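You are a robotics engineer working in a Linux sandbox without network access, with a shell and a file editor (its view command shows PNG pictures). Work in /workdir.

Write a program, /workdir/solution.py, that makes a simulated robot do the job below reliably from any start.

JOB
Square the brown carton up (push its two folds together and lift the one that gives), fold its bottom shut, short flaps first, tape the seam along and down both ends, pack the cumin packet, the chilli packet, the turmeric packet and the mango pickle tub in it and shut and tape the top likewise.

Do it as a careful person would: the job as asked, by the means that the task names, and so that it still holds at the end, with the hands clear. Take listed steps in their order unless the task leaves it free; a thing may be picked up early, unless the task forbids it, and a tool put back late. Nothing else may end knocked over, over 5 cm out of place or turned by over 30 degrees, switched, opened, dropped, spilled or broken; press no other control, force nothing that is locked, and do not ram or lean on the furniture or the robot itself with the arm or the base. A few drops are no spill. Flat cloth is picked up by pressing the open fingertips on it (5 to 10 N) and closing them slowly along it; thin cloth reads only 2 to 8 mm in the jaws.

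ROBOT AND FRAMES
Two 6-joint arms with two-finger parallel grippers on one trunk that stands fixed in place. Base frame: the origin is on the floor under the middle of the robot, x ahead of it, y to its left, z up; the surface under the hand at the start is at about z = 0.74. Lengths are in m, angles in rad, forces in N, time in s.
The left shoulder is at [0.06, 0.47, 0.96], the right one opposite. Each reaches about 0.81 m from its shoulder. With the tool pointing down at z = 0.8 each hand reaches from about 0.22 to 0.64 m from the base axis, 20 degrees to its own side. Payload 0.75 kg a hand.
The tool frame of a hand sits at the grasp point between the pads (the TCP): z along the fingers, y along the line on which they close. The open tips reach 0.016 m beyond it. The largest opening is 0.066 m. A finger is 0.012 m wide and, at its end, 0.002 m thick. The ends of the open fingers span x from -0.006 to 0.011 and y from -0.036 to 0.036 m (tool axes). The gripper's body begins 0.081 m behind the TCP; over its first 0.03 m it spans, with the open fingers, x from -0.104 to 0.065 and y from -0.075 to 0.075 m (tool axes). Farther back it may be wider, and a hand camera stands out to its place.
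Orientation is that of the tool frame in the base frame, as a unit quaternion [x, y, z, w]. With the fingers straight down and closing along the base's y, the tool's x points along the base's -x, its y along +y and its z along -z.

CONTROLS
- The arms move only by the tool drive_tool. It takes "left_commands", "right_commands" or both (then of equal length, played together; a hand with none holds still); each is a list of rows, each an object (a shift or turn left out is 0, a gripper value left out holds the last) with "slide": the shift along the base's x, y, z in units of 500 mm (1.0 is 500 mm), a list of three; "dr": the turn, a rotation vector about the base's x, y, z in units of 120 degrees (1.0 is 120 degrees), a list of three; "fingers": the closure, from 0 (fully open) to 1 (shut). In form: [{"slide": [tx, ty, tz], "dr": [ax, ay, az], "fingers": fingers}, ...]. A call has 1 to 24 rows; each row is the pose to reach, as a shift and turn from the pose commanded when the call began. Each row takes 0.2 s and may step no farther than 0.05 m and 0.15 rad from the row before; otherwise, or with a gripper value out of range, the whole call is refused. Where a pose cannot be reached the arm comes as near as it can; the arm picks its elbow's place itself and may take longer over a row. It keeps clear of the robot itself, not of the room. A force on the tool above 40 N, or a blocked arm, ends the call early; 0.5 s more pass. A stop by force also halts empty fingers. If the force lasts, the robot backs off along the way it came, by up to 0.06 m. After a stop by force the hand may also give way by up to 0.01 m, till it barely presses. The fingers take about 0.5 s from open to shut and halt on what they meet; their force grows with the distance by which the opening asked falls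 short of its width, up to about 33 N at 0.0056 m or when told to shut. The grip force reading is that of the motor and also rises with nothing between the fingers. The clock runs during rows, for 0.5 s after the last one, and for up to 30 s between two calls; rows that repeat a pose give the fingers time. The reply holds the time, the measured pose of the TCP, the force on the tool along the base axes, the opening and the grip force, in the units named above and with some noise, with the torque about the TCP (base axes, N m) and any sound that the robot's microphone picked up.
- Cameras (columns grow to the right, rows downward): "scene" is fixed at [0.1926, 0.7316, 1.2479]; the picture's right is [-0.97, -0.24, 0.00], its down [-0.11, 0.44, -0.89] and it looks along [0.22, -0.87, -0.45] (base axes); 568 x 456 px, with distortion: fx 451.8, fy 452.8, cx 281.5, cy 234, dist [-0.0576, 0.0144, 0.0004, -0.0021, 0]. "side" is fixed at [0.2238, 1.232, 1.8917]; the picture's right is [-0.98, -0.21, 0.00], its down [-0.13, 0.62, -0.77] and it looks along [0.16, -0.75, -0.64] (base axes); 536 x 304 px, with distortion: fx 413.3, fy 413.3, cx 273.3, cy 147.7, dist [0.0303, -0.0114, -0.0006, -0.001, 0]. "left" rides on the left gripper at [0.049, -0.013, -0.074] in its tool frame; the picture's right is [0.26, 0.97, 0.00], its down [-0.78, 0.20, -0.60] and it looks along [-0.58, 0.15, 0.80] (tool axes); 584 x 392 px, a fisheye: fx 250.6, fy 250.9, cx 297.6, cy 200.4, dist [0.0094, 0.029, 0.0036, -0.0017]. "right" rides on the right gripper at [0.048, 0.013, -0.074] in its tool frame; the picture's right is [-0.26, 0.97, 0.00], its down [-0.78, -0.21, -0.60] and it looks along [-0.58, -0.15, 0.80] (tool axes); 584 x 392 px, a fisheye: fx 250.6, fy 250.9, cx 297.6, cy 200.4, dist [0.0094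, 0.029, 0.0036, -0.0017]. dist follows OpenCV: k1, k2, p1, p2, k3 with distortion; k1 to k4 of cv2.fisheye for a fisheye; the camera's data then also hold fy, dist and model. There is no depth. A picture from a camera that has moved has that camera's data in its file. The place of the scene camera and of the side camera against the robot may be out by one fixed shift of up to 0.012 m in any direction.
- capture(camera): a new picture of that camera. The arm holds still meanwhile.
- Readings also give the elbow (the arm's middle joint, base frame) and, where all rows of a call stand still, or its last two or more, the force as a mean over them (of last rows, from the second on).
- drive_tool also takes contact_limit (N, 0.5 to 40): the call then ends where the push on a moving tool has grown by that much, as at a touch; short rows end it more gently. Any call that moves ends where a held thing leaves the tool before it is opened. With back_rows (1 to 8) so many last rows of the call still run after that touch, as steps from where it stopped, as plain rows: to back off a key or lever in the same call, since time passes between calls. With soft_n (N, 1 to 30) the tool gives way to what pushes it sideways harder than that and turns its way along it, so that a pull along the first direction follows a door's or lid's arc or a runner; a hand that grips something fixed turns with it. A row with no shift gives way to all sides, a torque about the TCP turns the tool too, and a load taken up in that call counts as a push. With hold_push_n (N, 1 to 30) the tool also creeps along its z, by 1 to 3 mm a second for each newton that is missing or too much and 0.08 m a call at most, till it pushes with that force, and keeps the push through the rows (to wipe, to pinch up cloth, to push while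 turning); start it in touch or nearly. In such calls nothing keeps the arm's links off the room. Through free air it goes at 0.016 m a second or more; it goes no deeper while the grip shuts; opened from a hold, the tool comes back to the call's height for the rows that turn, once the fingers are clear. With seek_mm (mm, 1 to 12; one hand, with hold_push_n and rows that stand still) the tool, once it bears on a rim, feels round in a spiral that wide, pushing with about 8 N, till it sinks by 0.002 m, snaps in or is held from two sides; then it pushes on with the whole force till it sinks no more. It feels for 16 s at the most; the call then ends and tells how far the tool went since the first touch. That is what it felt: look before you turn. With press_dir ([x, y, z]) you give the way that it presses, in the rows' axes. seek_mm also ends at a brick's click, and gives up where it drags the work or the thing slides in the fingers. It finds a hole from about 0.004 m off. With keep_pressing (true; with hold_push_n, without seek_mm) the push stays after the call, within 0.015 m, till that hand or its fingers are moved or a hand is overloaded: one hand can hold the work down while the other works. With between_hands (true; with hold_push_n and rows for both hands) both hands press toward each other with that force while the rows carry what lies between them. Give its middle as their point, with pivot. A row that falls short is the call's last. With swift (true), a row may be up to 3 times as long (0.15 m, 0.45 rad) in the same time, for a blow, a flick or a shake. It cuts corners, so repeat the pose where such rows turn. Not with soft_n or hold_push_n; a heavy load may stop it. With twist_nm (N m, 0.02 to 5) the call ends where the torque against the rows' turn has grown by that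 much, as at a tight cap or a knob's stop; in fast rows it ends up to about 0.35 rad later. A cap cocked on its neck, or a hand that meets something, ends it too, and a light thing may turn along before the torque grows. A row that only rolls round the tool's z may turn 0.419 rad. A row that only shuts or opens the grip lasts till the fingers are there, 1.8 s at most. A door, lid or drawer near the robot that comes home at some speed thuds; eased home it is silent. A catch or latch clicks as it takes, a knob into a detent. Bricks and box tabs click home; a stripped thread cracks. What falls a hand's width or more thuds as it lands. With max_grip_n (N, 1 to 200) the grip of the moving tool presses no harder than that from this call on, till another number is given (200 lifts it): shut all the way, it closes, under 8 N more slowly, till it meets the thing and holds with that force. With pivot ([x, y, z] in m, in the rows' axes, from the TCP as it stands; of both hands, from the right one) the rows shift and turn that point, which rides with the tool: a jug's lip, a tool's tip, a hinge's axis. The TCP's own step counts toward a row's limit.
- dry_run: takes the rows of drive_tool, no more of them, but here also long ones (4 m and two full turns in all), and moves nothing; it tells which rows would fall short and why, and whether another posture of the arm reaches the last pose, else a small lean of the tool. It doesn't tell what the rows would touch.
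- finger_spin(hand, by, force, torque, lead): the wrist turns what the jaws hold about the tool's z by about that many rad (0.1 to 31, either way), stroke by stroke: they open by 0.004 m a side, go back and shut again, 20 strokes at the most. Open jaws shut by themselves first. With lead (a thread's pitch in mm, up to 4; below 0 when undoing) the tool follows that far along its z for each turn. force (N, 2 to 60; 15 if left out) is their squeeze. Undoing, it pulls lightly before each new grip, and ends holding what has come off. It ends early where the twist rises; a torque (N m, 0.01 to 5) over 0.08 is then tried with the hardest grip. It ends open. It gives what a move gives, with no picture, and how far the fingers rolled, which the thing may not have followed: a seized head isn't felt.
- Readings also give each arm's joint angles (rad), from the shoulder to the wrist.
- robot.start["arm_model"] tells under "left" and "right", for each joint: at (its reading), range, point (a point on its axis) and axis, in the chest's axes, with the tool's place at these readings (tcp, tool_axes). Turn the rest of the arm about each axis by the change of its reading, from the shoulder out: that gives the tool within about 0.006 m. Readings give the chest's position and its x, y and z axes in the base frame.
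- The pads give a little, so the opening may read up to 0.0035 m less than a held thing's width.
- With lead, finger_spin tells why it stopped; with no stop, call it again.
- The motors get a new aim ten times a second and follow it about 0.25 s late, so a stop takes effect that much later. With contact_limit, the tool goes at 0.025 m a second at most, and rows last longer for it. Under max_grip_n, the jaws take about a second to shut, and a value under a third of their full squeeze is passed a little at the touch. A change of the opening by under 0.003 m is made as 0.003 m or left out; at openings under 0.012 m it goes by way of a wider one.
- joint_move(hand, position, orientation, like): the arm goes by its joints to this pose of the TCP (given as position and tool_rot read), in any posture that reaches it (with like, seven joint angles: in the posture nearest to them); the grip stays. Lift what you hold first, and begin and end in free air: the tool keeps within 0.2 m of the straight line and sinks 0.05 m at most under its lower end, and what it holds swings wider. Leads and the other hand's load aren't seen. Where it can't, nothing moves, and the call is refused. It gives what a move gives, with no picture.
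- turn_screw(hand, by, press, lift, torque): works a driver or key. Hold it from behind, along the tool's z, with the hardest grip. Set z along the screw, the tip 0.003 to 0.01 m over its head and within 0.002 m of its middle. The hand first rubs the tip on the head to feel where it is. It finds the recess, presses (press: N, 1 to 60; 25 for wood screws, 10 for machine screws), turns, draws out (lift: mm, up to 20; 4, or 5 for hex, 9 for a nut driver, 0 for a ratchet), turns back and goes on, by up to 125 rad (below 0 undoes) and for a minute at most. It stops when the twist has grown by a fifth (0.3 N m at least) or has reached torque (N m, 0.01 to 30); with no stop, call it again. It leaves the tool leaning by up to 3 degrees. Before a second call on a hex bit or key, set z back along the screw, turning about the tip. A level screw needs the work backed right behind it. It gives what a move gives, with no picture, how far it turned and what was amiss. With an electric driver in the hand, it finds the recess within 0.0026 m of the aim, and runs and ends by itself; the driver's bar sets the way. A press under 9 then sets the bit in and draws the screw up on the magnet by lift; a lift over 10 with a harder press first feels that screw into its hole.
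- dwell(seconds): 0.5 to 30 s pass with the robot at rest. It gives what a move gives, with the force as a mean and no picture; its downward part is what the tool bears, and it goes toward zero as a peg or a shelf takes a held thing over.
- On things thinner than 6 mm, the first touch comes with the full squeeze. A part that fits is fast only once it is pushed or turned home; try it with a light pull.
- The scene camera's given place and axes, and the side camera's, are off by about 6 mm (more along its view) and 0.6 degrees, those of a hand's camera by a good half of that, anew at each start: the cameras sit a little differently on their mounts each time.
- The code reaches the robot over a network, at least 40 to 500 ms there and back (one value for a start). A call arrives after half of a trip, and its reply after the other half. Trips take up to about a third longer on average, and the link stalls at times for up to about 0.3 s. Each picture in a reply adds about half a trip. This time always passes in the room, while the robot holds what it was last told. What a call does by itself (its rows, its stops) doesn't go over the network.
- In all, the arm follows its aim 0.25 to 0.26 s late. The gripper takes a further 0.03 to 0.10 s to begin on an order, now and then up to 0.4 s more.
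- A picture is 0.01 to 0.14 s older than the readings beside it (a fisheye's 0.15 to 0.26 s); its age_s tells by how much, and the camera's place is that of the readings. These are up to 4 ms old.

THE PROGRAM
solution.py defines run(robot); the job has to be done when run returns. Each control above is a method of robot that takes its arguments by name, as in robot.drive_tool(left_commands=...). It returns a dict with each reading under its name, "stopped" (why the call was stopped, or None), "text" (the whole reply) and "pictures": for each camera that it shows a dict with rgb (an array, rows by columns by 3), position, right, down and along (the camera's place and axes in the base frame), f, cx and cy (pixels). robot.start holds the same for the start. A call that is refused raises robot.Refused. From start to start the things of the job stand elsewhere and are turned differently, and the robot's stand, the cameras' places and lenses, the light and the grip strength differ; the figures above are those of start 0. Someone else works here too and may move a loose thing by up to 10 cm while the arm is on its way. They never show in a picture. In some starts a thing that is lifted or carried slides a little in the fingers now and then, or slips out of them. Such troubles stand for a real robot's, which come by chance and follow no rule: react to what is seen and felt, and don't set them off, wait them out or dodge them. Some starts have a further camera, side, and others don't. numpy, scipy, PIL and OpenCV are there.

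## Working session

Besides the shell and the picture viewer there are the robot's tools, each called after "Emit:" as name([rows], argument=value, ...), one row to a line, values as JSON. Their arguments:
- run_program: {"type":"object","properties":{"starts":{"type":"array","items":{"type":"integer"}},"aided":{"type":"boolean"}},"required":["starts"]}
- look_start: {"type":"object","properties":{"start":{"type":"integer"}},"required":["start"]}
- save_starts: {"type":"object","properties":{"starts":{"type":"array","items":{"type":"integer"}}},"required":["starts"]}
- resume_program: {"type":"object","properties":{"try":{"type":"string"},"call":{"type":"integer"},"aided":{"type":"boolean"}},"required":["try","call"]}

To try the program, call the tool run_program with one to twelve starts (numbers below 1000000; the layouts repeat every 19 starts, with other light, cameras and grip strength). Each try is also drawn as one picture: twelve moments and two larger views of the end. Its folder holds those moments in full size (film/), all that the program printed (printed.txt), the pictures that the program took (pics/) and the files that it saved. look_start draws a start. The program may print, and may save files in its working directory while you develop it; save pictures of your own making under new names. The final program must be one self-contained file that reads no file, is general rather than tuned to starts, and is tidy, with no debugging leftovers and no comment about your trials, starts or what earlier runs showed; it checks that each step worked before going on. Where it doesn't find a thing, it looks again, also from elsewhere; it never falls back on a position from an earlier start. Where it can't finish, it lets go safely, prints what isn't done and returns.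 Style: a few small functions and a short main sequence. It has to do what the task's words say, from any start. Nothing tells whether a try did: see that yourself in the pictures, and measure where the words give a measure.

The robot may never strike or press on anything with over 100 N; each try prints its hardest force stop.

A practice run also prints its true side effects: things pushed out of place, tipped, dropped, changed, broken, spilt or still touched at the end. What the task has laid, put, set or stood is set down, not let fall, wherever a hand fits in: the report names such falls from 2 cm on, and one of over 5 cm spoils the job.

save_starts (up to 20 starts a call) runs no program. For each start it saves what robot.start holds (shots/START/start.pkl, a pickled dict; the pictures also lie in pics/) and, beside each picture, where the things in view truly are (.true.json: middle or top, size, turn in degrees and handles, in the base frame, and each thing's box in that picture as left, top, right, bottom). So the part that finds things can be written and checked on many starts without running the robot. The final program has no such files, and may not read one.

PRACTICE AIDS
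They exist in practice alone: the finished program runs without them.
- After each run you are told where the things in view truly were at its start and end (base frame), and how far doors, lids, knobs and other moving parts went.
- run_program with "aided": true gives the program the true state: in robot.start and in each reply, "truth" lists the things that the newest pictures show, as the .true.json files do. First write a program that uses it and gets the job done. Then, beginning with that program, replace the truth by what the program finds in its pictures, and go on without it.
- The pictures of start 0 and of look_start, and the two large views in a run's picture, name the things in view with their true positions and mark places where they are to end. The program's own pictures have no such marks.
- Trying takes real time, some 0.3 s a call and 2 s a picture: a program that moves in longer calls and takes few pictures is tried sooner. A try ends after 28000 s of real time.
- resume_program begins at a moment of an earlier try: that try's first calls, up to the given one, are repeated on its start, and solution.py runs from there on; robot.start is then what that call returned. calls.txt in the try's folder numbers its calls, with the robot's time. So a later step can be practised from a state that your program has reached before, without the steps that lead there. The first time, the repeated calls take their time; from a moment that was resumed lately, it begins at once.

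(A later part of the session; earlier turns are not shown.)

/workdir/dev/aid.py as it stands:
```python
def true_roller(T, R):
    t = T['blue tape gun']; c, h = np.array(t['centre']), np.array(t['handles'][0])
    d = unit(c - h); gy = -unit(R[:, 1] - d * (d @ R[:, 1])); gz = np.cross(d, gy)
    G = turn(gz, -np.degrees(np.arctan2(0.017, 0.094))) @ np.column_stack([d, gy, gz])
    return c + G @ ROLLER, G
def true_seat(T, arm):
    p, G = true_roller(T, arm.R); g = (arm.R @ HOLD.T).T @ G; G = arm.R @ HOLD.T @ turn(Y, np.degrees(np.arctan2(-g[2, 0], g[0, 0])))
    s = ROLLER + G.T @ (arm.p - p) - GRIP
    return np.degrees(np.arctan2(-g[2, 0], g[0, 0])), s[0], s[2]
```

Emit:
run_program(starts=[13,8,2,6,0,16], aided=true)

```text
start 13: the program ran to its end; ended at 570 s after 255 calls; force stops 0; side effects: none; picture: runs/060_start13/film.png
truly, at the start (base frame, m): brown carton middle [0.385, 0.12, 0.742], turned -90.0 degrees; cumin packet middle [0.608, 0.201, 0.758], turned 178.0 degrees; brown carton inside top [0.34, 0.12, 0.818], turned -90.0 degrees; chilli packet middle [0.585, 0.087, 0.758], turned -89.0 degrees; turmeric packet middle [0.554, -0.008, 0.758], turned -170.0 degrees; mango pickle tub middle [0.586, -0.104, 0.774], turned -104.0 degrees; mister bottle middle [0.34, -0.738, 0.81], turned -90.0 degrees; mister pump middle [0.359, -0.885, 0.817], turned -90.0 degrees; mister board middle [0.325, -0.8, 0.786], turned -90.0 degrees; duster middle [0.483, -0.484, 0.76], its own corners [[0.441, -0.521, 0.744], [0.397, -0.464, 0.756], [0.572, -0.461, 0.744], [0.546, -0.52, 0.745]], 24% lying open; orange tray middle [0.535, -0.8, 0.757], turned -90.0 degrees; brown carton left bottom flap middle [0.3, 0.15, 0.748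], turned to 0.0 degrees (shut 90.0, open 0.0); brown carton left wall middle [0.385, 0.15, 0.748], turned to 2.0 degrees (shut 90.0, open 0.0); brown carton front bottom flap middle [0.296, 0.12, 0.742], turned to 0.0 degrees (shut 90.0, open 0.0); salt pot middle [0.355, -0.975, 0.767], turned 90.0 degrees; coriander pot middle [0.435, -0.975, 0.767], turned 90.0 degrees
truly, at the end (base frame, m): brown carton middle [0.283, 0.136, 0.866], turned -178.0 degrees; cumin packet middle [0.608, 0.201, 0.758], turned 178.0 degrees; brown carton inside top [0.285, 0.059, 0.911], turned -178.0 degrees; chilli packet middle [0.585, 0.087, 0.758], turned -89.0 degrees; turmeric packet middle [0.554, -0.008, 0.758], turned -170.0 degrees; mango pickle tub middle [0.586, -0.104, 0.774], turned -104.0 degrees; brown carton right bottom flap middle [0.214, 0.055, 0.913], turned to 90.0 degrees (shut 90.0, open 0.0); brown carton front bottom flap middle [0.284, 0.097, 0.917], turned to 90.3 degrees (shut 90.0, open 0.0); brown carton back bottom flap middle [0.282, 0.02, 0.917], turned to 90.3 degrees (shut 90.0, open 0.0); brown carton right wall middle [0.176, 0.055, 0.866], turned to 88.0 degrees (shut 90.0, open 0.0); brown carton left bottom flap middle [0.351, 0.062, 0.913], turned to 90.0 degrees (shut 90.0, open 0.0); brown carton back wall middle [0.283, -0.018, 0.866], turned to 92.0 degrees (shut 90.0, open 0.0); brown carton right top flap middle [0.176, 0.055, 0.782], turned to 0.5 degrees (shut 90.0, open 0.0); blue tape gun middle [0.414, -0.245, 0.77], turned 2.0 degrees; brown carton left wall middle [0.39, 0.062, 0.866], turned to 88.0 degrees (shut 90.0, open 0.0); brown carton front top flap middle [0.283, 0.134, 0.778], turned to 1.8 degrees (shut 90.0,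 open 0.0)
truly, parts that move: brown carton left bottom flap turns from 90 (shut) to 0 (open) degrees: 0 at the start, 0 to 132 on the way, 90 at the end; brown carton left wall turns from 90 (shut) to 0 (open) degrees: 2 at the start, 2 to 135 on the way, 88 at the end; brown carton front bottom flap turns from 90 (shut) to 0 (open) degrees: 0 at the start, -1.3 to 90.3 on the way, 90.3 at the end; brown carton back bottom flap turns from 90 (shut) to 0 (open) degrees: 0 at the start, -0.1 to 90.3 on the way, 90.3 at the end; brown carton back wall turns from 90 (shut) to 0 (open) degrees: 178 at the start, 45 to 178 on the way, 92 at the end; brown carton back top flap turns from 90 (shut) to 0 (open) degrees: 0 at the start, -0.5 to 3 on the way, -0.5 at the end; brown carton left top flap turns from 90 (shut) to 0 (open) degrees: 0 at the start, 0 to 0 on the way, 0 at the end; brown carton front top flap turns from 90 (shut) to 0 (open) degrees: 0 at the start, -1.3 to 2.1 on the way, 1.8 at the end
tape the seam: the tape came off early
Failed('the right hand cannot reach [0.458 0.038 1.145]')

start 8: the program ran to its end; ended at 1171 s after 545 calls; force stops 0; side effects: none; picture: runs/060_start8/film.png
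truly, at the start (base frame, m): brown carton middle [0.385, 0.02, 0.742], turned -90.0 degrees; cumin packet middle [0.585, 0.07, 0.758], turned -87.0 degrees; brown carton inside top [0.34, 0.02, 0.818], turned -90.0 degrees; chilli packet middle [0.585, -0.013, 0.758], turned -89.0 degrees; turmeric packet middle [0.585, -0.097, 0.758], turned -93.0 degrees; mango pickle tub middle [0.654, -0.184, 0.774], turned 30.0 degrees; mister bottle middle [0.34, -0.838, 0.81], turned -90.0 degrees; brown carton left wall middle [0.385, 0.05, 0.748], turned to 2.0 degrees (shut 90.0, open 0.0); mister board middle [0.325, -0.9, 0.786], turned -90.0 degrees; mister pump middle [0.359, -0.985, 0.817], turned -90.0 degrees; brown carton left bottom flap middle [0.3, 0.05, 0.748], turned to 0.0 degrees (shut 90.0, open 0.0); brown carton left top flap middle [0.47, 0.05, 0.748], turned to 0.0 degrees (shut 90.0, open 0.0); duster middle [0.483, -0.584, 0.76], its own corners [[0.441, -0.621, 0.744], [0.397, -0.564, 0.756], [0.572, -0.561, 0.744], [0.546, -0.62, 0.745]], 24% lying open; brown carton front bottom flap middle [0.296, 0.02, 0.742], turned to 0.0 degrees (shut 90.0, open 0.0); brown carton front top flap middle [0.474, 0.02, 0.742], turned to 0.0 degrees (shut 90.0, open 0.0); orange tray middle [0.535, -0.9, 0.757], turned -90.0 degrees
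truly, at the end (base frame, m): brown carton middle [0.364, -0.056, 0.792], turned 158.0 degrees; cumin packet middle [0.448, -0.036, 0.765], turned 161.0 degrees; brown carton inside top [0.393, 0.016, 0.748], turned 158.0 degrees; chilli packet middle [0.317, 0.012, 0.765], turned 159.0 degrees; turmeric packet middle [0.38, -0.012, 0.762], turned 152.0 degrees; mango pickle tub middle [0.408, 0.052, 0.778], turned 76.0 degrees; brown carton left top flap middle [0.455, -0.01, 0.839], turned to 90.0 degrees (shut 90.0, open 0.0); brown carton left wall middle [0.491, -0.023, 0.792], turned to 88.8 degrees (shut 90.0, open 0.0); brown carton front top flap middle [0.378, -0.02, 0.843], turned to 90.3 degrees (shut 90.0, open 0.0); brown carton left bottom flap middle [0.455, -0.01, 0.745], turned to 89.7 degrees (shut 90.0, open 0.0); brown carton back top flap middle [0.405, 0.053, 0.843], turned to 90.3 degrees (shut 90.0, open 0.0); brown carton back wall middle [0.419, 0.088, 0.792], turned to 91.2 degrees (shut 90.0, open 0.0); brown carton back bottom flap middle [0.405, 0.053, 0.742], turned to 90.0 degrees (shut 90.0, open 0.0); brown carton right top flap middle [0.328, 0.042, 0.839], turned to 90.0 degrees (shut 90.0, open 0.0); blue tape gun middle [0.421, -0.322, 0.769], turned -1.0 degrees; brown carton right bottom flap middle [0.328, 0.042, 0.745], turned to 89.7 degrees (shut 90.0, open 0.0)
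truly, parts that move: brown carton left wall turns from 90 (shut) to 0 (open) degrees: 2 at the start, 2 to 135 on the way, 88.8 at the end; brown carton left bottom flap turns from 90 (shut) to 0 (open) degrees: 0 at the start, 0 to 133.1 on the way, 89.7 at the end; brown carton left top flap turns from 90 (shut) to 0 (open) degrees: 0 at the start, 0 to 131.3 on the way, 90 at the end; brown carton front bottom flap turns from 90 (shut) to 0 (open) degrees: 0 at the start, -0.1 to 90.3 on the way, 90.1 at the end; brown carton front top flap turns from 90 (shut) to 0 (open) degrees: 0 at the start, -1.1 to 90.4 on the way, 90.3 at the end; brown carton back bottom flap turns from 90 (shut) to 0 (open) degrees: 0 at the start, -0.7 to 90.3 on the way, 90 at the end; brown carton right bottom flap turns from 90 (shut) to 0 (open) degrees: -0 at the start, -0 to 129.9 on the way, 89.7 at the end; brown carton back wall turns from 90 (shut) to 0 (open) degrees: 178 at the start, 45 to 178 on the way, 91.2 at the end
pack the cumin packet: stopped in row 3 (left hand): the held thing left the tool; the commanded pose is now the measured one
tape the seam: the tape came off early
tape the seam: the tape came off early
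tape the seam: the tape came off early
Failed('could not tape the seam')

start 2: the program ran to its end; ended at 412 s after 204 calls; force stops 0; side effects: none; picture: runs/060_start2/film.png
truly, at the start (base frame, m): brown carton middle [0.385, 0.12, 0.742], turned -90.0 degrees; cumin packet middle [0.584, 0.186, 0.758], turned 34.0 degrees; brown carton inside top [0.34, 0.12, 0.818], turned -90.0 degrees; chilli packet middle [0.585, 0.087, 0.758], turned -89.0 degrees; turmeric packet middle [0.568, 0.004, 0.758], turned -170.0 degrees; mango pickle tub middle [0.563, -0.098, 0.774], turned 163.0 degrees; brown carton back wall middle [0.385, -0.03, 0.751], turned to 178.0 degrees (shut 90.0, open 0.0); brown carton back bottom flap middle [0.296, -0.03, 0.751], turned to 0.0 degrees (shut 90.0, open 0.0); brown carton back top flap middle [0.474, -0.03, 0.751], turned to 0.0 degrees (shut 90.0, open 0.0); brown carton left bottom flap middle [0.3, 0.15, 0.748], turned to 0.0 degrees (shut 90.0, open 0.0); blue tape gun middle [0.419, -0.217, 0.769], turned 0.0 degrees; brown carton left wall middle [0.385, 0.15, 0.748], turned to 2.0 degrees (shut 90.0, open 0.0); brown carton front bottom flap middle [0.296, 0.12, 0.742], turned to 0.0 degrees (shut 90.0, open 0.0); brown carton left top flap middle [0.47, 0.15, 0.748], turned to 0.0 degrees (shut 90.0, open 0.0); brown carton front top flap middle [0.474, 0.12, 0.742], turned to 0.0 degrees (shut 90.0, open 0.0)
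truly, at the end (base frame, m): brown carton middle [0.302, 0.13, 0.866], turned 175.0 degrees; cumin packet middle [0.584, 0.186, 0.758], turned 34.0 degrees; brown carton inside top [0.296, 0.053, 0.911], turned 175.0 degrees; chilli packet middle [0.585, 0.087, 0.758], turned -89.0 degrees; turmeric packet middle [0.568, 0.004, 0.758], turned -170.0 degrees; mango pickle tub middle [0.563, -0.098, 0.774], turned 163.0 degrees; brown carton right bottom flap middle [0.224, 0.058, 0.913], turned to 90.0 degrees (shut 90.0, open 0.0); brown carton front bottom flap middle [0.299, 0.092, 0.917], turned to 90.3 degrees (shut 90.0, open 0.0); brown carton back bottom flap middle [0.286, 0.016, 0.917], turned to 90.3 degrees (shut 90.0, open 0.0); brown carton right wall middle [0.186, 0.063, 0.866], turned to 87.4 degrees (shut 90.0, open 0.0); brown carton left bottom flap middle [0.361, 0.049, 0.913], turned to 90.0 degrees (shut 90.0, open 0.0); brown carton back wall middle [0.283, -0.023, 0.866], turned to 92.6 degrees (shut 90.0, open 0.0); brown carton right top flap middle [0.186, 0.063, 0.782], turned to 0.4 degrees (shut 90.0, open 0.0); blue tape gun middle [0.421, -0.246, 0.77], turned 4.0 degrees; brown carton left wall middle [0.399, 0.045, 0.866], turned to 87.4 degrees (shut 90.0, open 0.0); brown carton front top flap middle [0.302, 0.129, 0.778], turned to 1.4 degrees (shut 90.0, open 0.0)
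truly, parts that move: brown carton back wall turns from 90 (shut) to 0 (open) degrees: 178 at the start, 45 to 178 on the way, 92.6 at the end; brown carton back bottom flap turns from 90 (shut) to 0 (open) degrees: 0 at the start, -1 to 90.3 on the way, 90.3 at the end; brown carton back top flap turns from 90 (shut) to 0 (open) degrees: 0 at the start, -0.6 to 2.2 on the way, -0.2 at the end; brown carton left bottom flap turns from 90 (shut) to 0 (open) degrees: 0 at the start, 0 to 130.3 on the way, 90 at the end; brown carton left wall turns from 90 (shut) to 0 (open) degrees: 2 at the start, 2 to 135 on the way, 87.4 at the end; brown carton front bottom flap turns from 90 (shut) to 0 (open) degrees: 0 at the start, -1.2 to 90.3 on the way, 90.3 at the end; brown carton left top flap turns from 90 (shut) to 0 (open) degrees: 0 at the start, 0 to 0 on the way, 0 at the end; brown carton front top flap turns from 90 (shut) to 0 (open) degrees: 0 at the start, -0.5 to 1.9 on the way, 1.4 at the end
tape the seam: the tape came off early
Failed('the right hand cannot reach [0.463 0.049 1.142]')

start 6: the program ran to its end; ended at 653 s after 297 calls; force stops 0; side effects: none; picture: runs/060_start6/film.png
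truly, at the start (base frame, m): cumin packet middle [0.656, 0.211, 0.758], turned -87.0 degrees; brown carton inside top [0.337, 0.165, 0.818], turned -86.0 degrees; chilli packet middle [0.622, 0.136, 0.758], turned -97.0 degrees; turmeric packet middle [0.589, 0.006, 0.758], turned -173.0 degrees; mango pickle tub middle [0.582, 0.294, 0.774], turned 81.0 degrees; brown carton left wall middle [0.38, 0.198, 0.748], turned to 2.0 degrees (shut 90.0, open 0.0); brown carton left top flap middle [0.464, 0.204, 0.748], turned to 0.0 degrees (shut 90.0, open 0.0); brown carton left bottom flap middle [0.295, 0.192, 0.748], turned to 0.0 degrees (shut 90.0, open 0.0); brown carton back bottom flap middle [0.303, 0.013, 0.751], turned to 0.0 degrees (shut 90.0, open 0.0); brown carton front top flap middle [0.47, 0.174, 0.742], turned to 0.0 degrees (shut 90.0, open 0.0); brown carton front bottom flap middle [0.293, 0.162, 0.742], turned to 0.0 degrees (shut 90.0, open 0.0); brown carton back wall middle [0.392, 0.019, 0.751], turned to 178.0 degrees (shut 90.0, open 0.0); brown carton back top flap middle [0.48, 0.024, 0.751], turned to 0.0 degrees (shut 90.0, open 0.0); blue tape gun middle [0.464, -0.166, 0.769], turned 3.0 degrees
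truly, at the end (base frame, m): brown carton middle [0.381, 0.006, 0.792], turned -89.0 degrees; cumin packet middle [0.656, 0.211, 0.758], turned -87.0 degrees; brown carton inside top [0.304, 0.004, 0.748], turned -89.0 degrees; chilli packet middle [0.622, 0.136, 0.758], turned -97.0 degrees; turmeric packet middle [0.589, 0.006, 0.758], turned -173.0 degrees; mango pickle tub middle [0.582, 0.294, 0.774], turned 81.0 degrees; brown carton right top flap middle [0.307, -0.105, 0.877], turned to 0.0 degrees (shut 90.0, open 0.0); brown carton back top flap middle [0.227, -0.002, 0.881], turned to 0.2 degrees (shut 90.0, open 0.0); brown carton front top flap middle [0.381, 0.006, 0.881], turned to -0.8 degrees (shut 90.0, open 0.0); brown carton left top flap middle [0.301, 0.109, 0.877], turned to -0.0 degrees (shut 90.0, open 0.0); brown carton right wall middle [0.306, -0.105, 0.792], turned to 88.4 degrees (shut 90.0, open 0.0); brown carton back wall middle [0.227, -0.002, 0.792], turned to 91.6 degrees (shut 90.0, open 0.0); brown carton left wall middle [0.301, 0.109, 0.792], turned to 88.4 degrees (shut 90.0, open 0.0); brown carton right bottom flap middle [0.305, -0.067, 0.746], turned to 89.9 degrees (shut 90.0, open 0.0); brown carton back bottom flap middle [0.265, -0.001, 0.742], turned to 90.1 degrees (shut 90.0, open 0.0); brown carton front bottom flap middle [0.342, 0.005, 0.742], turned to 90.2 degrees (shut 90.0, open 0.0)
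truly, parts that move: brown carton left wall turns from 90 (shut) to 0 (open) degrees: 2 at the start, 2 to 135 on the way, 88.4 at the end; brown carton left top flap turns from 90 (shut) to 0 (open) degrees: 0 at the start, 0 to 0 on the way, -0 at the end; brown carton left bottom flap turns from 90 (shut) to 0 (open) degrees: 0 at the start, 0 to 132.6 on the way, 89.9 at the end; brown carton back bottom flap turns from 90 (shut) to 0 (open) degrees: 0 at the start, -1 to 90.3 on the way, 90.1 at the end; brown carton front top flap turns from 90 (shut) to 0 (open) degrees: 0 at the start, -1 to 2.7 on the way, -0.8 at the end; brown carton front bottom flap turns from 90 (shut) to 0 (open) degrees: 0 at the start, -1.6 to 90.3 on the way, 90.2 at the end; brown carton back wall turns from 90 (shut) to 0 (open) degrees: 178 at the start, 45 to 178 on the way, 91.6 at the end; brown carton back top flap turns from 90 (shut) to 0 (open) degrees: 0 at the start, 0 to 3.3 on the way, 0.2 at the end
pack the cumin packet: the cumin packet is not where it was
pack the cumin packet: the cumin packet is not where it was
pack the cumin packet: the cumin packet is not where it was
Failed('could not pack the cumin packet')

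start 0: the program ran to its end; ended at 1148 s after 529 calls; force stops 0; side effects: none; picture: runs/060_start0/film.png
truly, at the start (base frame, m): brown carton middle [0.335, 0.06, 0.742], turned -80.0 degrees; cumin packet middle [0.507, 0.164, 0.758], turned 101.0 degrees; brown carton inside top [0.292, 0.052, 0.818], turned -80.0 degrees; chilli packet middle [0.576, 0.049, 0.758], turned -79.0 degrees; turmeric packet middle [0.562, -0.057, 0.758], turned -89.0 degrees; mango pickle tub middle [0.591, -0.137, 0.774], turned -7.0 degrees; brown carton back bottom flap middle [0.274, -0.103, 0.751], turned to 0.0 degrees (shut 90.0, open 0.0); brown carton back wall middle [0.361, -0.088, 0.751], turned to 178.0 degrees (shut 90.0, open 0.0); brown carton back top flap middle [0.449, -0.072, 0.751], turned to 0.0 degrees (shut 90.0, open 0.0); brown carton left top flap middle [0.414, 0.104, 0.748], turned to 0.0 degrees (shut 90.0, open 0.0); brown carton left wall middle [0.33, 0.089, 0.748], turned to 2.0 degrees (shut 90.0, open 0.0); blue tape gun middle [0.434, -0.271, 0.769], turned 0.0 degrees; brown carton front top flap middle [0.423, 0.075, 0.742], turned to 0.0 degrees (shut 90.0, open 0.0); brown carton left bottom flap middle [0.247, 0.075, 0.748], turned to 0.0 degrees (shut 90.0, open 0.0); brown carton front bottom flap middle [0.248, 0.044, 0.742], turned to 0.0 degrees (shut 90.0, open 0.0)
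truly, at the end (base frame, m): brown carton middle [0.29, -0.015, 0.792], turned 153.0 degrees; cumin packet middle [0.372, -0.005, 0.765], turned -29.0 degrees; brown carton inside top [0.324, 0.054, 0.748], turned 153.0 degrees; chilli packet middle [0.249, 0.057, 0.765], turned 155.0 degrees; turmeric packet middle [0.308, 0.026, 0.762], turned 152.0 degrees; mango pickle tub middle [0.341, 0.092, 0.777], turned 25.0 degrees; brown carton left wall middle [0.419, 0.007, 0.792], turned to 89.1 degrees (shut 90.0, open 0.0); brown carton left top flap middle [0.385, 0.023, 0.839], turned to 90.0 degrees (shut 90.0, open 0.0); brown carton front top flap middle [0.307, 0.019, 0.843], turned to 90.3 degrees (shut 90.0, open 0.0); brown carton left bottom flap middle [0.385, 0.023, 0.745], turned to 89.7 degrees (shut 90.0, open 0.0); brown carton back top flap middle [0.34, 0.089, 0.843], turned to 90.3 degrees (shut 90.0, open 0.0); brown carton front bottom flap middle [0.307, 0.019, 0.742], turned to 90.0 degrees (shut 90.0, open 0.0); brown carton back wall middle [0.357, 0.123, 0.792], turned to 90.9 degrees (shut 90.0, open 0.0); brown carton back bottom flap middle [0.34, 0.089, 0.742], turned to 90.0 degrees (shut 90.0, open 0.0); blue tape gun middle [0.432, -0.277, 0.769], turned 2.0 degrees; brown carton right top flap middle [0.262, 0.085, 0.839], turned to 90.0 degrees (shut 90.0, open 0.0)
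truly, parts that move: brown carton back bottom flap turns from 90 (shut) to 0 (open) degrees: 0 at the start, -1 to 90.3 on the way, 90 at the end; brown carton back wall turns from 90 (shut) to 0 (open) degrees: 178 at the start, 45 to 178 on the way, 90.9 at the end; brown carton back top flap turns from 90 (shut) to 0 (open) degrees: 0 at the start, -0.6 to 90.3 on the way, 90.3 at the end; brown carton left top flap turns from 90 (shut) to 0 (open) degrees: 0 at the start, 0 to 131.5 on the way, 90 at the end; brown carton left wall turns from 90 (shut) to 0 (open) degrees: 2 at the start, 2 to 135 on the way, 89.1 at the end; brown carton front top flap turns from 90 (shut) to 0 (open) degrees: 0 at the start, -1.8 to 90.3 on the way, 90.3 at the end; brown carton left bottom flap turns from 90 (shut) to 0 (open) degrees: 0 at the start, 0 to 131.4 on the way, 89.7 at the end; brown carton front bottom flap turns from 90 (shut) to 0 (open) degrees: 0 at the start, -1.6 to 90.3 on the way, 90 at the end
pack the chilli packet: the chilli packet is not where it was
tape the seam: the tape came off early
tape the seam: the tape came off early
tape the seam: the tape came off early
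Failed('could not tape the seam')

start 16: the program ran to its end; ended at 639 s after 333 calls; force stops 0; side effects: none; picture: runs/060_start16/film.png
truly, at the start (base frame, m): brown carton middle [0.39, 0.09, 0.742], turned -90.0 degrees; cumin packet middle [0.644, 0.117, 0.758], turned 78.0 degrees; brown carton inside top [0.345, 0.09, 0.818], turned -90.0 degrees; chilli packet middle [0.585, 0.037, 0.758], turned -89.0 degrees; turmeric packet middle [0.606, -0.037, 0.758], turned 98.0 degrees; mango pickle tub middle [0.651, -0.18, 0.774], turned 16.0 degrees; brown carton left wall middle [0.389, 0.12, 0.748], turned to 2.0 degrees (shut 90.0, open 0.0); brown carton left top flap middle [0.474, 0.121, 0.748], turned to 0.0 degrees (shut 90.0, open 0.0); brown carton left bottom flap middle [0.304, 0.12, 0.748], turned to 0.0 degrees (shut 90.0, open 0.0); brown carton front top flap middle [0.478, 0.091, 0.742], turned to 0.0 degrees (shut 90.0, open 0.0); brown carton back bottom flap middle [0.302, -0.06, 0.751], turned to 0.0 degrees (shut 90.0, open 0.0); brown carton front bottom flap middle [0.301, 0.09, 0.742], turned to 0.0 degrees (shut 90.0, open 0.0); brown carton back wall middle [0.391, -0.06, 0.751], turned to 178.0 degrees (shut 90.0, open 0.0); brown carton back top flap middle [0.479, -0.059, 0.751], turned to 0.0 degrees (shut 90.0, open 0.0); blue tape gun middle [0.43, -0.256, 0.769], turned -7.0 degrees
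truly, at the end (base frame, m): brown carton middle [0.367, -0.011, 0.792], turned -91.0 degrees; cumin packet middle [0.314, 0.071, 0.765], turned 89.0 degrees; brown carton inside top [0.29, -0.009, 0.748], turned -91.0 degrees; chilli packet middle [0.32, -0.038, 0.765], turned -86.0 degrees; turmeric packet middle [0.316, 0.012, 0.77], turned 89.0 degrees; mango pickle tub middle [0.651, -0.18, 0.774], turned 16.0 degrees; brown carton right top flap middle [0.287, -0.116, 0.877], turned to 0.0 degrees (shut 90.0, open 0.0); brown carton left top flap middle [0.292, 0.098, 0.877], turned to -1.2 degrees (shut 90.0, open 0.0); brown carton back top flap middle [0.212, -0.008, 0.881], turned to -1.1 degrees (shut 90.0, open 0.0); brown carton front top flap middle [0.367, -0.011, 0.881], turned to -1.1 degrees (shut 90.0, open 0.0); brown carton right wall middle [0.287, -0.116, 0.792], turned to 89.9 degrees (shut 90.0, open 0.0); brown carton back wall middle [0.213, -0.008, 0.792], turned to 90.1 degrees (shut 90.0, open 0.0); brown carton left wall middle [0.292, 0.097, 0.792], turned to 89.9 degrees (shut 90.0, open 0.0); brown carton right bottom flap middle [0.288, -0.078, 0.745], turned to 89.7 degrees (shut 90.0, open 0.0); brown carton back bottom flap middle [0.251, -0.008, 0.742], turned to 90.0 degrees (shut 90.0, open 0.0); brown carton left bottom flap middle [0.291, 0.059, 0.745], turned to 89.7 degrees (shut 90.0, open 0.0)
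truly, parts that move: brown carton left wall turns from 90 (shut) to 0 (open) degrees: 2 at the start, 2 to 135 on the way, 89.9 at the end; brown carton left top flap turns from 90 (shut) to 0 (open) degrees: 0 at the start, -1.2 to 0 on the way, -1.2 at the end; brown carton left bottom flap turns from 90 (shut) to 0 (open) degrees: 0 at the start, 0 to 130 on the way, 89.7 at the end; brown carton front top flap turns from 90 (shut) to 0 (open) degrees: 0 at the start, -1.6 to 2.7 on the way, -1.1 at the end; brown carton back bottom flap turns from 90 (shut) to 0 (open) degrees: 0 at the start, -0.6 to 90.3 on the way, 90 at the end; brown carton front bottom flap turns from 90 (shut) to 0 (open) degrees: 0 at the start, -1.5 to 90.3 on the way, 90 at the end; brown carton back wall turns from 90 (shut) to 0 (open) degrees: 178 at the start, 45 to 178 on the way, 90.1 at the end; brown carton back top flap turns from 90 (shut) to 0 (open) degrees: 0 at the start, -2.7 to 2 on the way, -1.1 at the end
pack the turmeric packet: a pose was out of reach
Stopped('something was in the way of the right hand')
```

```bash
cd /workdir && for r in runs/060_*; do echo $r; grep -E "SIGHT|EXC|is_taped|NOT FOUND" $r/note.txt | cut -c1-200; done; python3 dev/pv.py 060
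```

```text
runs/060_start0
#151 SIGHT [0.98, 0.06, 0.04, 0.96] seen [-1,-1,-3] true [0,-5,-3] roller err [-4,0,4] 151
#179 is_taped True
#197 is_taped False
#409 SIGHT [0.9, 0.9, 0.0, 0.9] seen [-1,-1,-3] true [-1,-4,-1] roller err [-3,0,4] 409
#439 is_taped False
#456 SIGHT [0.98, 0.98, 0.06, 0.98] seen [-1,1,-2] true [0,-3,0] roller err [-4,0,4] 456
#484 is_taped False
#501 SIGHT [0.97, 0.97, 0.05, 0.97] seen [-2,1,-1] true [-1,-2,-1] roller err [-3,0,3] 501
#529 is_taped False
#529 EXC Failed('could not tape the seam') ['steps', 'tape_top', 'tape', 'ensure']
runs/060_start13
#152 SIGHT [0.89, 0.88, 0.88, 0.02] seen [4,1,4] true [5,1,-1] roller err [0,0,-2] 152
#181 is_taped False
#198 SIGHT [0.95, 0.95, 0.94, 0.97] seen [2,0,1] true [2,0,-2] roller err [0,0,-3] 198
#230 is_taped False
#255 EXC Failed('the right hand cannot reach [0.458 0.038 1.145]') ['steps', 'tape_bottom', 'tape', 'ensure', '<lambda>', 'tape_seam', 'tape_far_end', 'roll', 'go', 'move', '_logged', 'follow', '<gene
runs/060_start16
#151 SIGHT [0.99, 0.99, 0.06, 0.99] seen [1,-4,1] true [0,-1,1] roller err [2,0,0] 151
#180 is_taped True
#198 is_taped False
#333 EXC Stopped('something was in the way of the right hand') ['steps', 'pack', 'ensure', 'locate', 'search', 'survey', 'travel', '_logged', 'follow', 'learn']
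runs/060_start2
#150 SIGHT [0.99, 0.99, 0.06, 0.99] seen [0,1,2] true [1,1,2] roller err [0,0,3] 150
#179 is_taped False
#204 EXC Failed('the right hand cannot reach [0.463 0.049 1.142]') ['steps', 'tape_bottom', 'tape', 'ensure', '<lambda>', 'tape_seam', 'tape_far_end', 'roll', 'go', 'move', '_logged', 'follow', '<gene
runs/060_start6
#150 SIGHT [0.97, 0.97, 0.97, 0.97] seen [0,-1,-2] true [0,-4,1] roller err [-3,0,3] 150
#178 is_taped False
#195 SIGHT [0.97, 0.95, 0.0, 0.97] seen [-1,-1,-3] true [-1,-4,0] roller err [-3,0,3] 195
#223 is_taped True
#241 is_taped False
#259 cumin NOT FOUND [0.81, 0.51] [667,207,182] vs expected [0,0,0] err [11,-4,-1]   
#274 cumin NOT FOUND [0.8, 0.51] [664,204,3] vs expected [0,0,0] err [8,-7,0]   
#289 cumin NOT FOUND [0.8, 0.51] [664,204,3] vs expected [0,0,0] err [8,-7,0]   
#297 EXC Failed('could not pack the cumin packet') ['steps', 'pack', 'ensure']
runs/060_start8
#35 tape NOT FOUND [0.33, 0.38] [450,0,0] vs expected [0,0,0]    
#154 SIGHT [0.97, 0.97, 0.97, 0.97] seen [1,4,0] true [1,4,-2] roller err [0,0,-2] 154
#184 is_taped True
#202 is_taped False
#420 SIGHT [0.92, 0.92, 0.92, 0.93] seen [0,3,0] true [1,2,-2] roller err [-1,0,-1] 420
#452 is_taped False
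#469 SIGHT [0.92, 0.92, 0.92, 0.08] seen [4,3,3] true [5,3,-1] roller err [-1,0,-1] 469
#498 is_taped False
#515 SIGHT [0.9, 0.9, 0.9, 0.9] seen [1,7,1] true [0,7,0] roller err [0,0,-2] 515
#545 is_taped False
#545 EXC Failed('could not tape the seam') ['steps', 'tape_top', 'tape', 'ensure']
060_start0
t0(-4,-0)n-0 t-0(-8,-6)n-4 t-0(-7,-7)n103
r-1(-4,-6)
r-1(-5,-6) p1(-9,-7)n13 p-2(-10,-6)n1 p1(-7,-0)n-0
t1(-4,-0)n3 t-1(-6,-5)n1 t-0(-7,-7)n104 r1(-5,-4)
r1(-10,-7) p2(-12,-10)n3 p-6(-13,-7)n0 p-1(-11,-4)n-0
t0(-3,2)n-0 t-0(-5,-3)n-2 t-0(-6,-5)n104
p-1(-8,-5)n11 p-1(-7,-5)n2 p-0(-5,1)n-1
t0(-3,1)n-0 t-0(-6,-3)n-3 t-0(-6,-6)n104
p-1(-7,-5)n11 p-2(-7,-5)n1 p-1(-5,0)n-0
060_start13
t1(6,1)n-0 t3(4,3)n-4 t5(2,1)n111
r7(-1,0) r9(-4,-1) p11(-3,1)n12 p8(-2,1)n3 p3(1,0)n6
t1(3,-1)n-1 t-0(2,2)n-0 t2(0,0)n108 r7(-3,-4)
r9(-7,-4)
r7(-11,-8) p8(-10,-6)n8 p-2(-9,-4)n2 p1(-7,-6)n2
t1(4,0)n-1 t1(2,2)n-1 t3(-0,0)n107
p3(0,1)n20 p2(1,1)n3 p-2(3,-1)n8
060_start16
t0(-1,0)n-0 t1(-2,-1)n-2 t1(-2,-0)n104
r-3(-1,-0) r-1(-2,-0) r4(-7,-0) p5(-8,-0)n13 p3(-6,3)n2 p-1(-5,3)n4
060_start2
t0(-4,0)n-0 t1(-1,-2)n-3 t2(2,-2)n113
r10(-11,-2)
r8(-6,-4) p9(-6,-9)n6 p4(-6,-8)n3 p2(-11,-4)n0
t1(-2,-1)n-1 t1(0,-4)n1 t2(2,-4)n113
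r7(-4,-2) p7(-4,-6)n14 p4(-3,-7)n3 p-1(-7,-1)n5
060_start6
t0(-1,1)n-0 t1(-5,-1)n-5 t-0(-5,0)n102
r-5(2,-5) p-5(-6,1)n25 p-5(-5,1)n4 p-2(-2,1)n4
t-1(-0,1)n4 t-0(-5,-0)n-1 t-0(-5,1)n101
r-3(2,-5) r-2(1,-4) p-1(-7,0)n19 p-1(-7,1)n2 p-3(-2,2)n5
060_start8
t0(5,-1)n0 t1(4,1)n0 t1(3,-1)n113
r1(5,-4)
r3(1,-4) p4(0,-0)n8 p0(1,0)n2 p2(4,-2)n2
t1(5,-0)n-1 t1(3,1)n-2 t1(2,-0)n110 r4(0,-4)
r1(-1,-4)
r3(-1,-4) p3(-1,-1)n4 p-2(-0,-0)n2 p1(1,-3)n0
t1(7,1)n-0 t0(5,3)n1 t5(2,0)n112
r8(1,-2)
p7(0,1)n13 p6(2,1)n2 p5(3,-0)n0
t1(9,2)n-1 t0(7,3)n2 t1(5,3)n111
r-1(8,-2)
r1(4,-0) p1(4,2)n3 p-3(6,4)n1 p0(6,1)n0
```

```bash
cd /workdir && python3 dev/tp.py 060_start13 060_start2 060_start6
```

```text
060_start13
#151(20,25)m(16,27,2)t(17,29,-18)l0c-1o2 #153(15,-62)m(19,-63,-15)t(20,-63,-3)l-8c-2o2 #154(-3,-62)m(-18,-67,-11)t(0,-73,-9)l-3c-2o3 #155(-3,-12)m(-21,-4,-8)t(0,-12,-12)l-2c-2o3rr #156(-18,-0)m(-22,3,-11)t(-7,-3,-10)l-1c-2o3r #157(-75,-2)m(-71,2,-11)t(-71,0,-7)l3c-2o2rr #162(-6,-0)m(-2,-7,-16)t(-5,-6,-2)l55c-2o2rrrrr #163(6,-18)m(8,-22,-15)t(7,-22,-6)l56c-2o2 #164(-2,-60)m(-11,-62,-14)t(2,-80,-8)l54c-2o3SNAPr #165(28,-55)m(31,-57,-14)t(44,-67,-15)l34c-2o3 #166(38,50)m(40,44,-15)t(55,35,-16)l26c-2o3SNAP
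#197(20,25)m(17,29,1)t(18,27,-8)l0c-2o2 #199(15,-61)m(19,-60,-5)t(20,-61,-3)l-8c-2o2 #200(-3,-61)m(-18,-69,0)t(1,-75,-12)l-2c-2o3 #201(-3,-11)m(-20,-12,2)t(0,-21,-13)l-2c-2o4 #202(15,-61)m(15,-65,-5)t(18,-68,-16)l-7c-2o2 #203(-3,-61)m(-26,-64,2)t(3,-78,-24)l0c-2o4 #204(-3,-11)m(-32,-6,5)t(4,-20,-25)l2c-2o5r #205(-18,1)m(-23,5,0)t(-4,-6,-21)l-1c-2o3 #206(-75,-1)m(-33,-23,-19)t(2,-31,-11)l16c-2o4 #211(-5,0)m(-4,-6,-5)t(-74,1,-14)l59c-50o3SNAPr
060_start2
#149(20,25)m(17,26,0)t(17,27,-9)l0c4o2 #151(15,-63)m(19,-61,-4)t(19,-61,-4)l-8c4o2 #152(-3,-63)m(-15,-67,-4)t(0,-73,-4)l-4c4o3 #153(-3,-13)m(-18,-15,-3)t(1,-22,-8)l-3c4o3rr #154(-18,-1)m(-21,-1,-4)t(-5,-7,-9)l-1c4o3 #155(-75,-3)m(-35,-27,-23)t(0,-31,10)l16c4o5rr #160(-7,-0)m(-6,-10,-9)t(-72,-0,-11)l61c-43o3SNAPr
060_start6
#149(20,25)m(21,32,-3)t(24,27,8)l-1c-6o2 #151(16,-58)m(15,-67,1)t(15,-71,4)l-9c-6o2 #152(-2,-58)m(-12,-57,3)t(0,-65,0)l-5c-6o2r #153(-2,-8)m(-26,7,8)t(-9,-2,-6)l-5c-6o2rr #154(-18,4)m(-34,12,7)t(-31,5,-3)l-7c-6o2 #155(-75,2)m(-71,5,1)t(-69,0,4)l3c-6o2rr #160(-3,2)m(2,-3,-4)t(-2,-3,9)l53c-6o2rrrr #161(9,-16)m(10,-10,1)t(5,-10,5)l56c-6o2 #162(1,-58)m(4,-16,13)t(-7,-6,5)l67c-6o2r #163(30,-52)m(32,-45,-2)t(31,-44,20)l39c-6o2SNAP
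#194(20,25)m(16,32,1)t(21,27,1)l-1c-6o2 #196(16,-58)m(20,-64,0)t(22,-68,1)l-9c-6o2 #197(-2,-58)m(-11,-57,6)t(1,-64,-7)l-5c-6o2r #198(-2,-8)m(-24,5,12)t(-9,-3,-13)l-5c-6o3rr #199(-18,4)m(-37,10,10)t(-31,4,-8)l-6c-6o2 #200(-75,2)m(-70,4,4)t(-68,-0,-2)l3c-6o2rr #205(-3,2)m(3,-5,1)t(-2,-5,1)l54c-5o2rrrr #206(9,-16)m(13,-12,5)t(10,-13,-5)l56c-5o2 #207(1,-58)m(-4,-55,6)t(2,-63,2)l57c-4o2rr #208(30,-52)m(35,-46,5)t(39,-49,-4)l37c-4o2SNAP
```

```bash
cd /workdir && python3 dev/tp.py 060_start0 060_start8 060_start16
```

```text
060_start0
#150(20,25)m(16,28,1)t(19,24,5)l-1c0o2 #152(16,-57)m(19,-55,5)t(21,-61,1)l-8c1o2 #153(-2,-57)m(-9,-62,7)t(-0,-69,-1)l-6c1o2 #154(-2,-7)m(-14,-8,10)t(1,-16,-5)l-5c1o2rr #155(-17,5)m(-31,7,9)t(-26,1,-7)l-7c1o2r #156(-75,3)m(-70,5,4)t(-68,1,-3)l2c1o2rr #161(-2,3)m(3,-8,1)t(-2,-8,5)l54c0o2rrrrr #162(10,-15)m(11,-19,2)t(4,-19,3)l56c0o2 #163(2,-58)m(-4,-61,2)t(2,-72,8)l56c1o3rr #164(31,-51)m(33,-55,2)t(42,-61,10)l35c1o3SNAP
#408(20,25)m(19,30,0)t(21,26,2)l-1c-1o2 #410(16,-58)m(18,-49,7)t(21,-52,-4)l-8c-1o2 #411(-2,-58)m(-12,-73,4)t(1,-79,-2)l-6c-1o2r #412(-2,-8)m(-17,-18,7)t(1,-27,-9)l-5c-1o2rSNAPrr #413(-18,4)m(-19,-3,3)t(-2,-11,-6)l-3c-1o2 #414(-18,8)m(-22,2,3)t(-7,-6,-2)l-4c-1o2r #415(-75,2)m(-30,-31,-17)t(2,-37,14)l13c-1o4 #420(-2,2)m(-3,-15,-2)t(-105,1,7)l61c-79o3SNAPrrSNAP
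#455(20,25)m(18,29,0)t(15,28,1)l-1c2o2 #457(15,-59)m(16,-58,2)t(13,-59,-1)l-9c2o2 #458(-3,-59)m(-9,-66,2)t(1,-70,-2)l-5c2o2r #459(-3,-9)m(-14,-11,4)t(0,-18,-4)l-4c2o3SNAPrr #460(-18,3)m(-32,3,6)t(-30,1,-5)l-7c2o2r #461(-75,1)m(-68,1,2)t(-68,-1,-1)l2c2o2rr #466(-4,1)m(-0,-11,-4)t(-3,-8,12)l55c2o2rrrrrr
#500(20,25)m(17,30,-0)t(20,28,0)l-1c0o2 #502(15,-60)m(20,-59,6)t(20,-61,-5)l-8c0o2 #503(-3,-60)m(-13,-64,6)t(-0,-70,-6)l-5c0o3r #504(-3,-10)m(-15,-11,6)t(-0,-17,-7)l-5c0o3SNAPrr #505(-18,2)m(-33,4,8)t(-32,0,-9)l-8c0o2r #506(-75,0)m(-71,2,6)t(-71,-0,-6)l2c0o2rr #511(-4,1)m(2,-11,1)t(-3,-9,8)l54c0o2rrrrr #512(21,99)m(24,87,-33)t(19,89,42)l54c0o2SNAP
060_start16
#150(20,25)m(19,29,-2)t(21,26,-1)l0c-1o2 #152(15,-61)m(18,-61,-1)t(20,-64,-2)l-8c-1o2 #153(-3,-61)m(-10,-60,4)t(0,-66,-9)l-5c-1o2 #154(-3,-11)m(-16,-3,5)t(-1,-11,-11)l-4c-2o2rr #155(-18,1)m(-28,8,3)t(-24,2,-5)l-6c-2o2 #156(-75,-1)m(-70,4,-2)t(-67,-0,-2)l3c-1o2rr #161(-5,1)m(-2,-5,-4)t(-5,-7,5)l54c-1o2rrrrrr #162(7,-17)m(7,-17,-3)t(5,-17,3)l57c-1o2 #163(-1,-59)m(-8,-59,-1)t(2,-71,8)l56c-1o3rr #164(29,-54)m(28,-53,-1)t(36,-60,2)l37c-1o2SNAP
060_start8
#153(20,25)m(19,28,1)t(19,32,-7)l0c-4o2 #155(14,-66)m(17,-60,1)t(18,-56,-7)l-8c-4o2 #156(-4,-66)m(-11,-74,1)t(2,-75,-9)l-4c-4o2 #157(-4,-16)m(-12,-23,1)t(-1,-25,-10)l-5c-4o2rr #158(-18,-4)m(-19,-5,0)t(-7,-6,-9)l-2c-4o2r #159(-18,0)m(-20,-4,-0)t(-6,-5,-8)l-2c-4o2 #160(-18,4)m(-29,0,-1)t(-24,1,-10)l-6c-4o2 #161(-75,-6)m(-66,-2,0)t(-68,1,-8)l3c-4o2rr #166(-9,-2)m(-13,-10,-5)t(-19,-0,4)l57c-4o2rrrrr #167(3,-20)m(3,-28,-5)t(3,-26,4)l56c-4o2 #168(-5,-62)m(-9,-71,-3)t(1,-78,-1)l55c-4o2rr #169(26,-58)m(27,-64,-4)t(38,-67,1)l35c-4o2SNAP
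#419(20,25)m(20,30,-1)t(20,33,-5)l-1c-5o2 #421(15,-64)m(18,-54,3)t(18,-52,-18)l-8c-5o2 #422(-3,-64)m(-12,-82,-1)t(-1,-85,-15)l-6c-5o2r #423(-3,-14)m(-16,-27,2)t(1,-31,-19)l-4c-5o3r #424(-18,-2)m(-17,-16,-3)t(1,-19,-13)l-1c-5o3 #425(-18,2)m(-17,-11,-4)t(-1,-16,-14)l-2c-5o3 #426(-18,6)m(-20,-6,-4)t(-2,-9,-14)l-2c-5o3 #427(-18,10)m(-23,2,-0)t(-11,-1,-15)l-4c-5o2 #428(-75,-4)m(-68,-0,4)t(-69,0,-9)l2c-5o2SNAPrr #433(-8,-1)m(-10,-17,-5)t(-26,-1,8)l60c-5o3rrrrr
#468(20,25)m(19,28,1)t(17,32,-21)l-0c-3o2 #470(15,-63)m(18,-64,-14)t(18,-62,-8)l-8c-3o2 #471(-3,-63)m(-10,-69,-13)t(1,-70,-9)l-4c-3o2r #472(-3,-13)m(-14,-15,-11)t(-1,-19,-12)l-4c-3o2SNAPrr #473(-18,-1)m(-26,2,-9)t(-22,1,-19)l-5c-3o2 #474(-75,-3)m(-67,-0,-14)t(-70,1,-16)l3c-3o2 #479(-7,-1)m(-2,-11,-19)t(-1,-9,-3)l53c-3o2SNAPrrr
#514(20,25)m(19,30,-2)t(20,38,-4)l0c-4o2 #516(14,-69)m(15,-61,4)t(15,-54,-11)l-8c-4o2 #517(-4,-69)m(-9,-82,-2)t(0,-79,-6)l-6c-4o2r #518(-4,-19)m(-12,-28,-1)t(1,-26,-10)l-4c-4o2rSNAPrr #519(-19,-7)m(-14,-13,-3)t(1,-11,-7)l-1c-4o2 #520(-19,-3)m(-20,-8,-3)t(-6,-5,-9)l-2c-4o2 #521(-19,1)m(-32,-2,2)t(-29,3,-14)l-6c-4o2 #522(-75,-9)m(-66,-6,1)t(-68,-0,-9)l2c-4o2rr #527(-12,-4)m(-16,-14,-4)t(-18,-1,7)l58c-3o2rrrrr
```

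```bash
cd /workdir && tail -22 runs/060_start16/say.txt | sed -E 's/; the commanded pose is now the measured one//' | cut -c1-230; grep -E "^#(25[0-9]) " runs/060_start6/say.txt | cut -c1-200 | tail -8; grep -E "plan_grasp" runs/060_start*/note.txt | cut -c1-150; ls runs/060_start6/pics | tail -12
```

```text
mango ok [0.93, 0.73] [652,-179,-1] vs expected [0,1,-3] err [1,1,-17]   
plan_grasp (np.float64(0.01216494133469708), 'right', (0.016, 0, 25, 0, 0))
#315 607s park L[300,300,1040] e[0,0,2] 0d F[7,-4,2] o66 C[378,0,792] -90 90   
#316 609s pick R[505,-131,993] e[0,3,3] 1d F[-12,-10,-2] o66 C[378,0,792] -90 90   
#317 611s pick R[505,-131,823] e[-3,1,-1] 0d F[3,2,4] o66 C[378,0,792] -90 90   
turmeric ok [0.93, 1.0] [515,-123,35] vs expected [1,2,0] err [3,0,0]   
#319 612s pick R[510,-127,814] e[-1,1,1] 0d F[-11,-8,2] o66 C[378,0,792] -90 90   
#320 614s pick R[524,-117,778] e[3,0,0] 0d F[-11,-7,4] o66 C[378,0,792] -90 90   
#321 615s pick R[524,-117,778] e[6,1,1] 1d F[4,3,0] o47 C[378,0,792] -90 90   
#322 616s pick R[524,-117,808] e[2,0,-1] 0d F[2,3,-7] o47 C[378,0,792] -90 90   
#323 618s pick R[514,-124,925] e[1,-3,0] 0d F[1,1,-5] o47 C[378,0,792] -90 90   
#324 620s place R[514,-124,1020] e[-1,2,0] 0d F[0,-1,-7] o47 C[378,0,792] -90 90   
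#325 622s place R[317,0,1018] e[-3,-2,1] 1d F[-6,-16,-5] o47 C[378,0,792] -90 90   
#326 623s place R[317,0,978] e[0,2,0] 0d F[1,2,4] o47 C[378,0,792] -90 90   
#327 627s place R[344,0,797] e[6,3,16] 2d F[-5,-8,16] o48 C[378,0,792] -90 90   
#328 629s place R[344,0,786] e[9,4,18] 2d F[-1,0,17] o49 C[378,0,792] -90 90   
#329 631s place R[344,0,786] e[9,5,18] 2d F[2,5,-1] o63 C[378,0,792] -90 90   
#330 632s withdraw L[299,303,1040] e[-1,0,-1] 0d F[6,-6,3] o66 R[353,5,804] e[1,-1,-1] 3d F[1,7,22] o66 C[378,0,792] -90 90   
#331 633s draw_back L[298,303,1079] e[-2,1,1] 0d F[1,2,-5] o66 C[378,0,792] -90 90   
#332 636s draw_back R[334,2,1020] e[-9,-10,-28] 1d F[-1,0,-6] o66 C[367,-11,792] -91 90   
#333 639s survey L[214,129,1088] e[0,-4,-4] 0d F[-2,8,-4] o66 R[214,-128,1088] e[-6,-14,-24] 0d F[2,9,5] o66 C[367,-11,792] -91 90   
EXC Stopped('something was in the way of the right hand') ['steps', 'pack', 'ensure', 'locate', 'search', 'survey', 'travel', '_logged', 'follow', 'learn']
#250 567s survey L[215,129,1088] e[5,0,4] 0d F[4,-7,4] o66 R[215,-129,1088] e[-1,0,1] 1d F[-3,-7,-4] o66 C[381,6,792] -89 90   
#253 571s survey L[360,129,1043] e[-1,0,-2] 1d F[-4,4,-1] o66 R[360,-129,1043] e[-1,1,0] 0d F[-7,-6,-4] o66 C[381,6,792] -89 90   
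#256 577s park R[300,-300,1040] e[-1,0,2] 0d F[7,5,2] o66 C[381,6,792] -89 90   
#257 579s pick L[650,212,989] e[2,0,1] 0d F[-16,9,-4] o66 C[381,6,792] -89 90   
#258 581s pick L[650,212,819] e[1,1,0] 1d F[2,0,4] o66 C[381,6,792] -89 90   
runs/060_start0/note.txt:#210 plan_grasp (np.float64(0.2383413314106787), 'left', (0.016, 0, 25, 0, 0))
runs/060_start0/note.txt:#239 plan_grasp (np.float64(5.118672207184236), 'left', (0.016, 0, 39, -12, -10))
runs/060_start0/note.txt:#254 plan_grasp (np.float64(0.19956909331061168), 'left', (0.016, 0, 25, 0, 0))
runs/060_start0/note.txt:#283 plan_grasp (np.float64(12.693012061154677), 'right', (0.016, 0, 32, 12, -20))
runs/060_start0/note.txt:#283 plan_grasp (np.float64(23.8203142144062), 'left', (np.float64(-0.02125), 0, 39, -12, -30))
runs/060_start0/note.txt:#283 plan_grasp (np.float64(1.7591764487903205), 'right', (np.float64(-0.02125), 0, 25, 0, 10))
runs/060_start0/note.txt:#300 plan_grasp (np.float64(2.6794117966842035), 'right', (0.016, 0, 25, 0, 0))
runs/060_start0/note.txt:#324 plan_grasp (np.float64(0.0035783743571279852), 'right', (0.008, 30, 25, 0, 0))
runs/060_start16/note.txt:#212 plan_grasp (np.float64(5.215822182550849), 'left', (0.016, 180, 46, 0, -10))
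runs/060_start16/note.txt:#241 plan_grasp (np.float64(7.090475807047339), 'left', (0.016, 0, 39, -12, -20))
runs/060_start16/note.txt:#241 plan_grasp (np.float64(3.193712865806055), 'left', (np.float64(-0.02125), 0, 32, -12, 0))
runs/060_start16/note.txt:#241 plan_grasp (np.float64(24.557560146292005), 'right', (np.float64(-0.02125), 0, 39, 12, 20))
runs/060_start16/note.txt:#258 plan_grasp (np.float64(0.024165179966795146), 'left', (0.016, 180, 25, 0, 0))
runs/060_start16/note.txt:#297 plan_grasp (np.float64(8.800917140938667), 'right', (0.016, 0, 46, 0, 20))
runs/060_start16/note.txt:#297 plan_grasp (np.float64(42.92655004235026), 'left', (np.float64(-0.02125), 0, 46, -24, -20))
runs/060_start16/note.txt:#297 plan_grasp (np.float64(2.565029872195254), 'right', (np.float64(-0.02125), 0, 39, 0, 10))
runs/060_start16/note.txt:#314 plan_grasp (np.float64(0.01216494133469708), 'right', (0.016, 0, 25, 0, 0))
runs/060_start6/note.txt:#255 plan_grasp (np.float64(3.1212626947905853), 'left', (0.016, 180, 32, 0, -10))
runs/060_start6/note.txt:#270 plan_grasp (np.float64(2.9697811651101245), 'left', (0.016, 0, 32, 0, -10))
runs/060_start6/note.txt:#285 plan_grasp (np.float64(2.8854073652364063), 'left', (0.016, 0, 32, 0, -10))
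runs/060_start8/note.txt:#215 plan_grasp (np.float64(3.631320727861149), 'left', (0.016, 0, 39, 0, -20))
runs/060_start8/note.txt:#236 plan_grasp (np.float64(3.0209572457946536), 'left', (0.016, 180, 32, -12, -10))
runs/060_start8/note.txt:#265 plan_grasp (np.float64(17.919660186355703), 'right', (0.016, 0, 46, 0, 30))
runs/060_start8/note.txt:#265 plan_grasp (np.float64(10.408669173575117), 'left', (np.float64(-0.02125), 0, 39, -12, -20))
runs/060_start8/note.txt:#265 plan_grasp (np.float64(8.287167762078292), 'right', (np.float64(-0.02125), 0, 39, 12, 10))
runs/060_start8/note.txt:#282 plan_grasp (np.float64(0.02396487350811248), 'left', (0.016, 180, 25, 0, 0))
runs/060_start8/note.txt:#311 plan_grasp (np.float64(1.9201460261991445), 'right', (0.016, 0, 32, 0, 10))
runs/060_start8/note.txt:#335 plan_grasp (np.float64(0.8665765314778575), 'right', (0.008, 20, 32, 0, 0))
329_left.json
329_left.png
330_right.json
330_right.png
335_left.json
335_left.png
340_left.json
340_left.png
341_right.json
341_right.png
343_right.json
343_right.png
```

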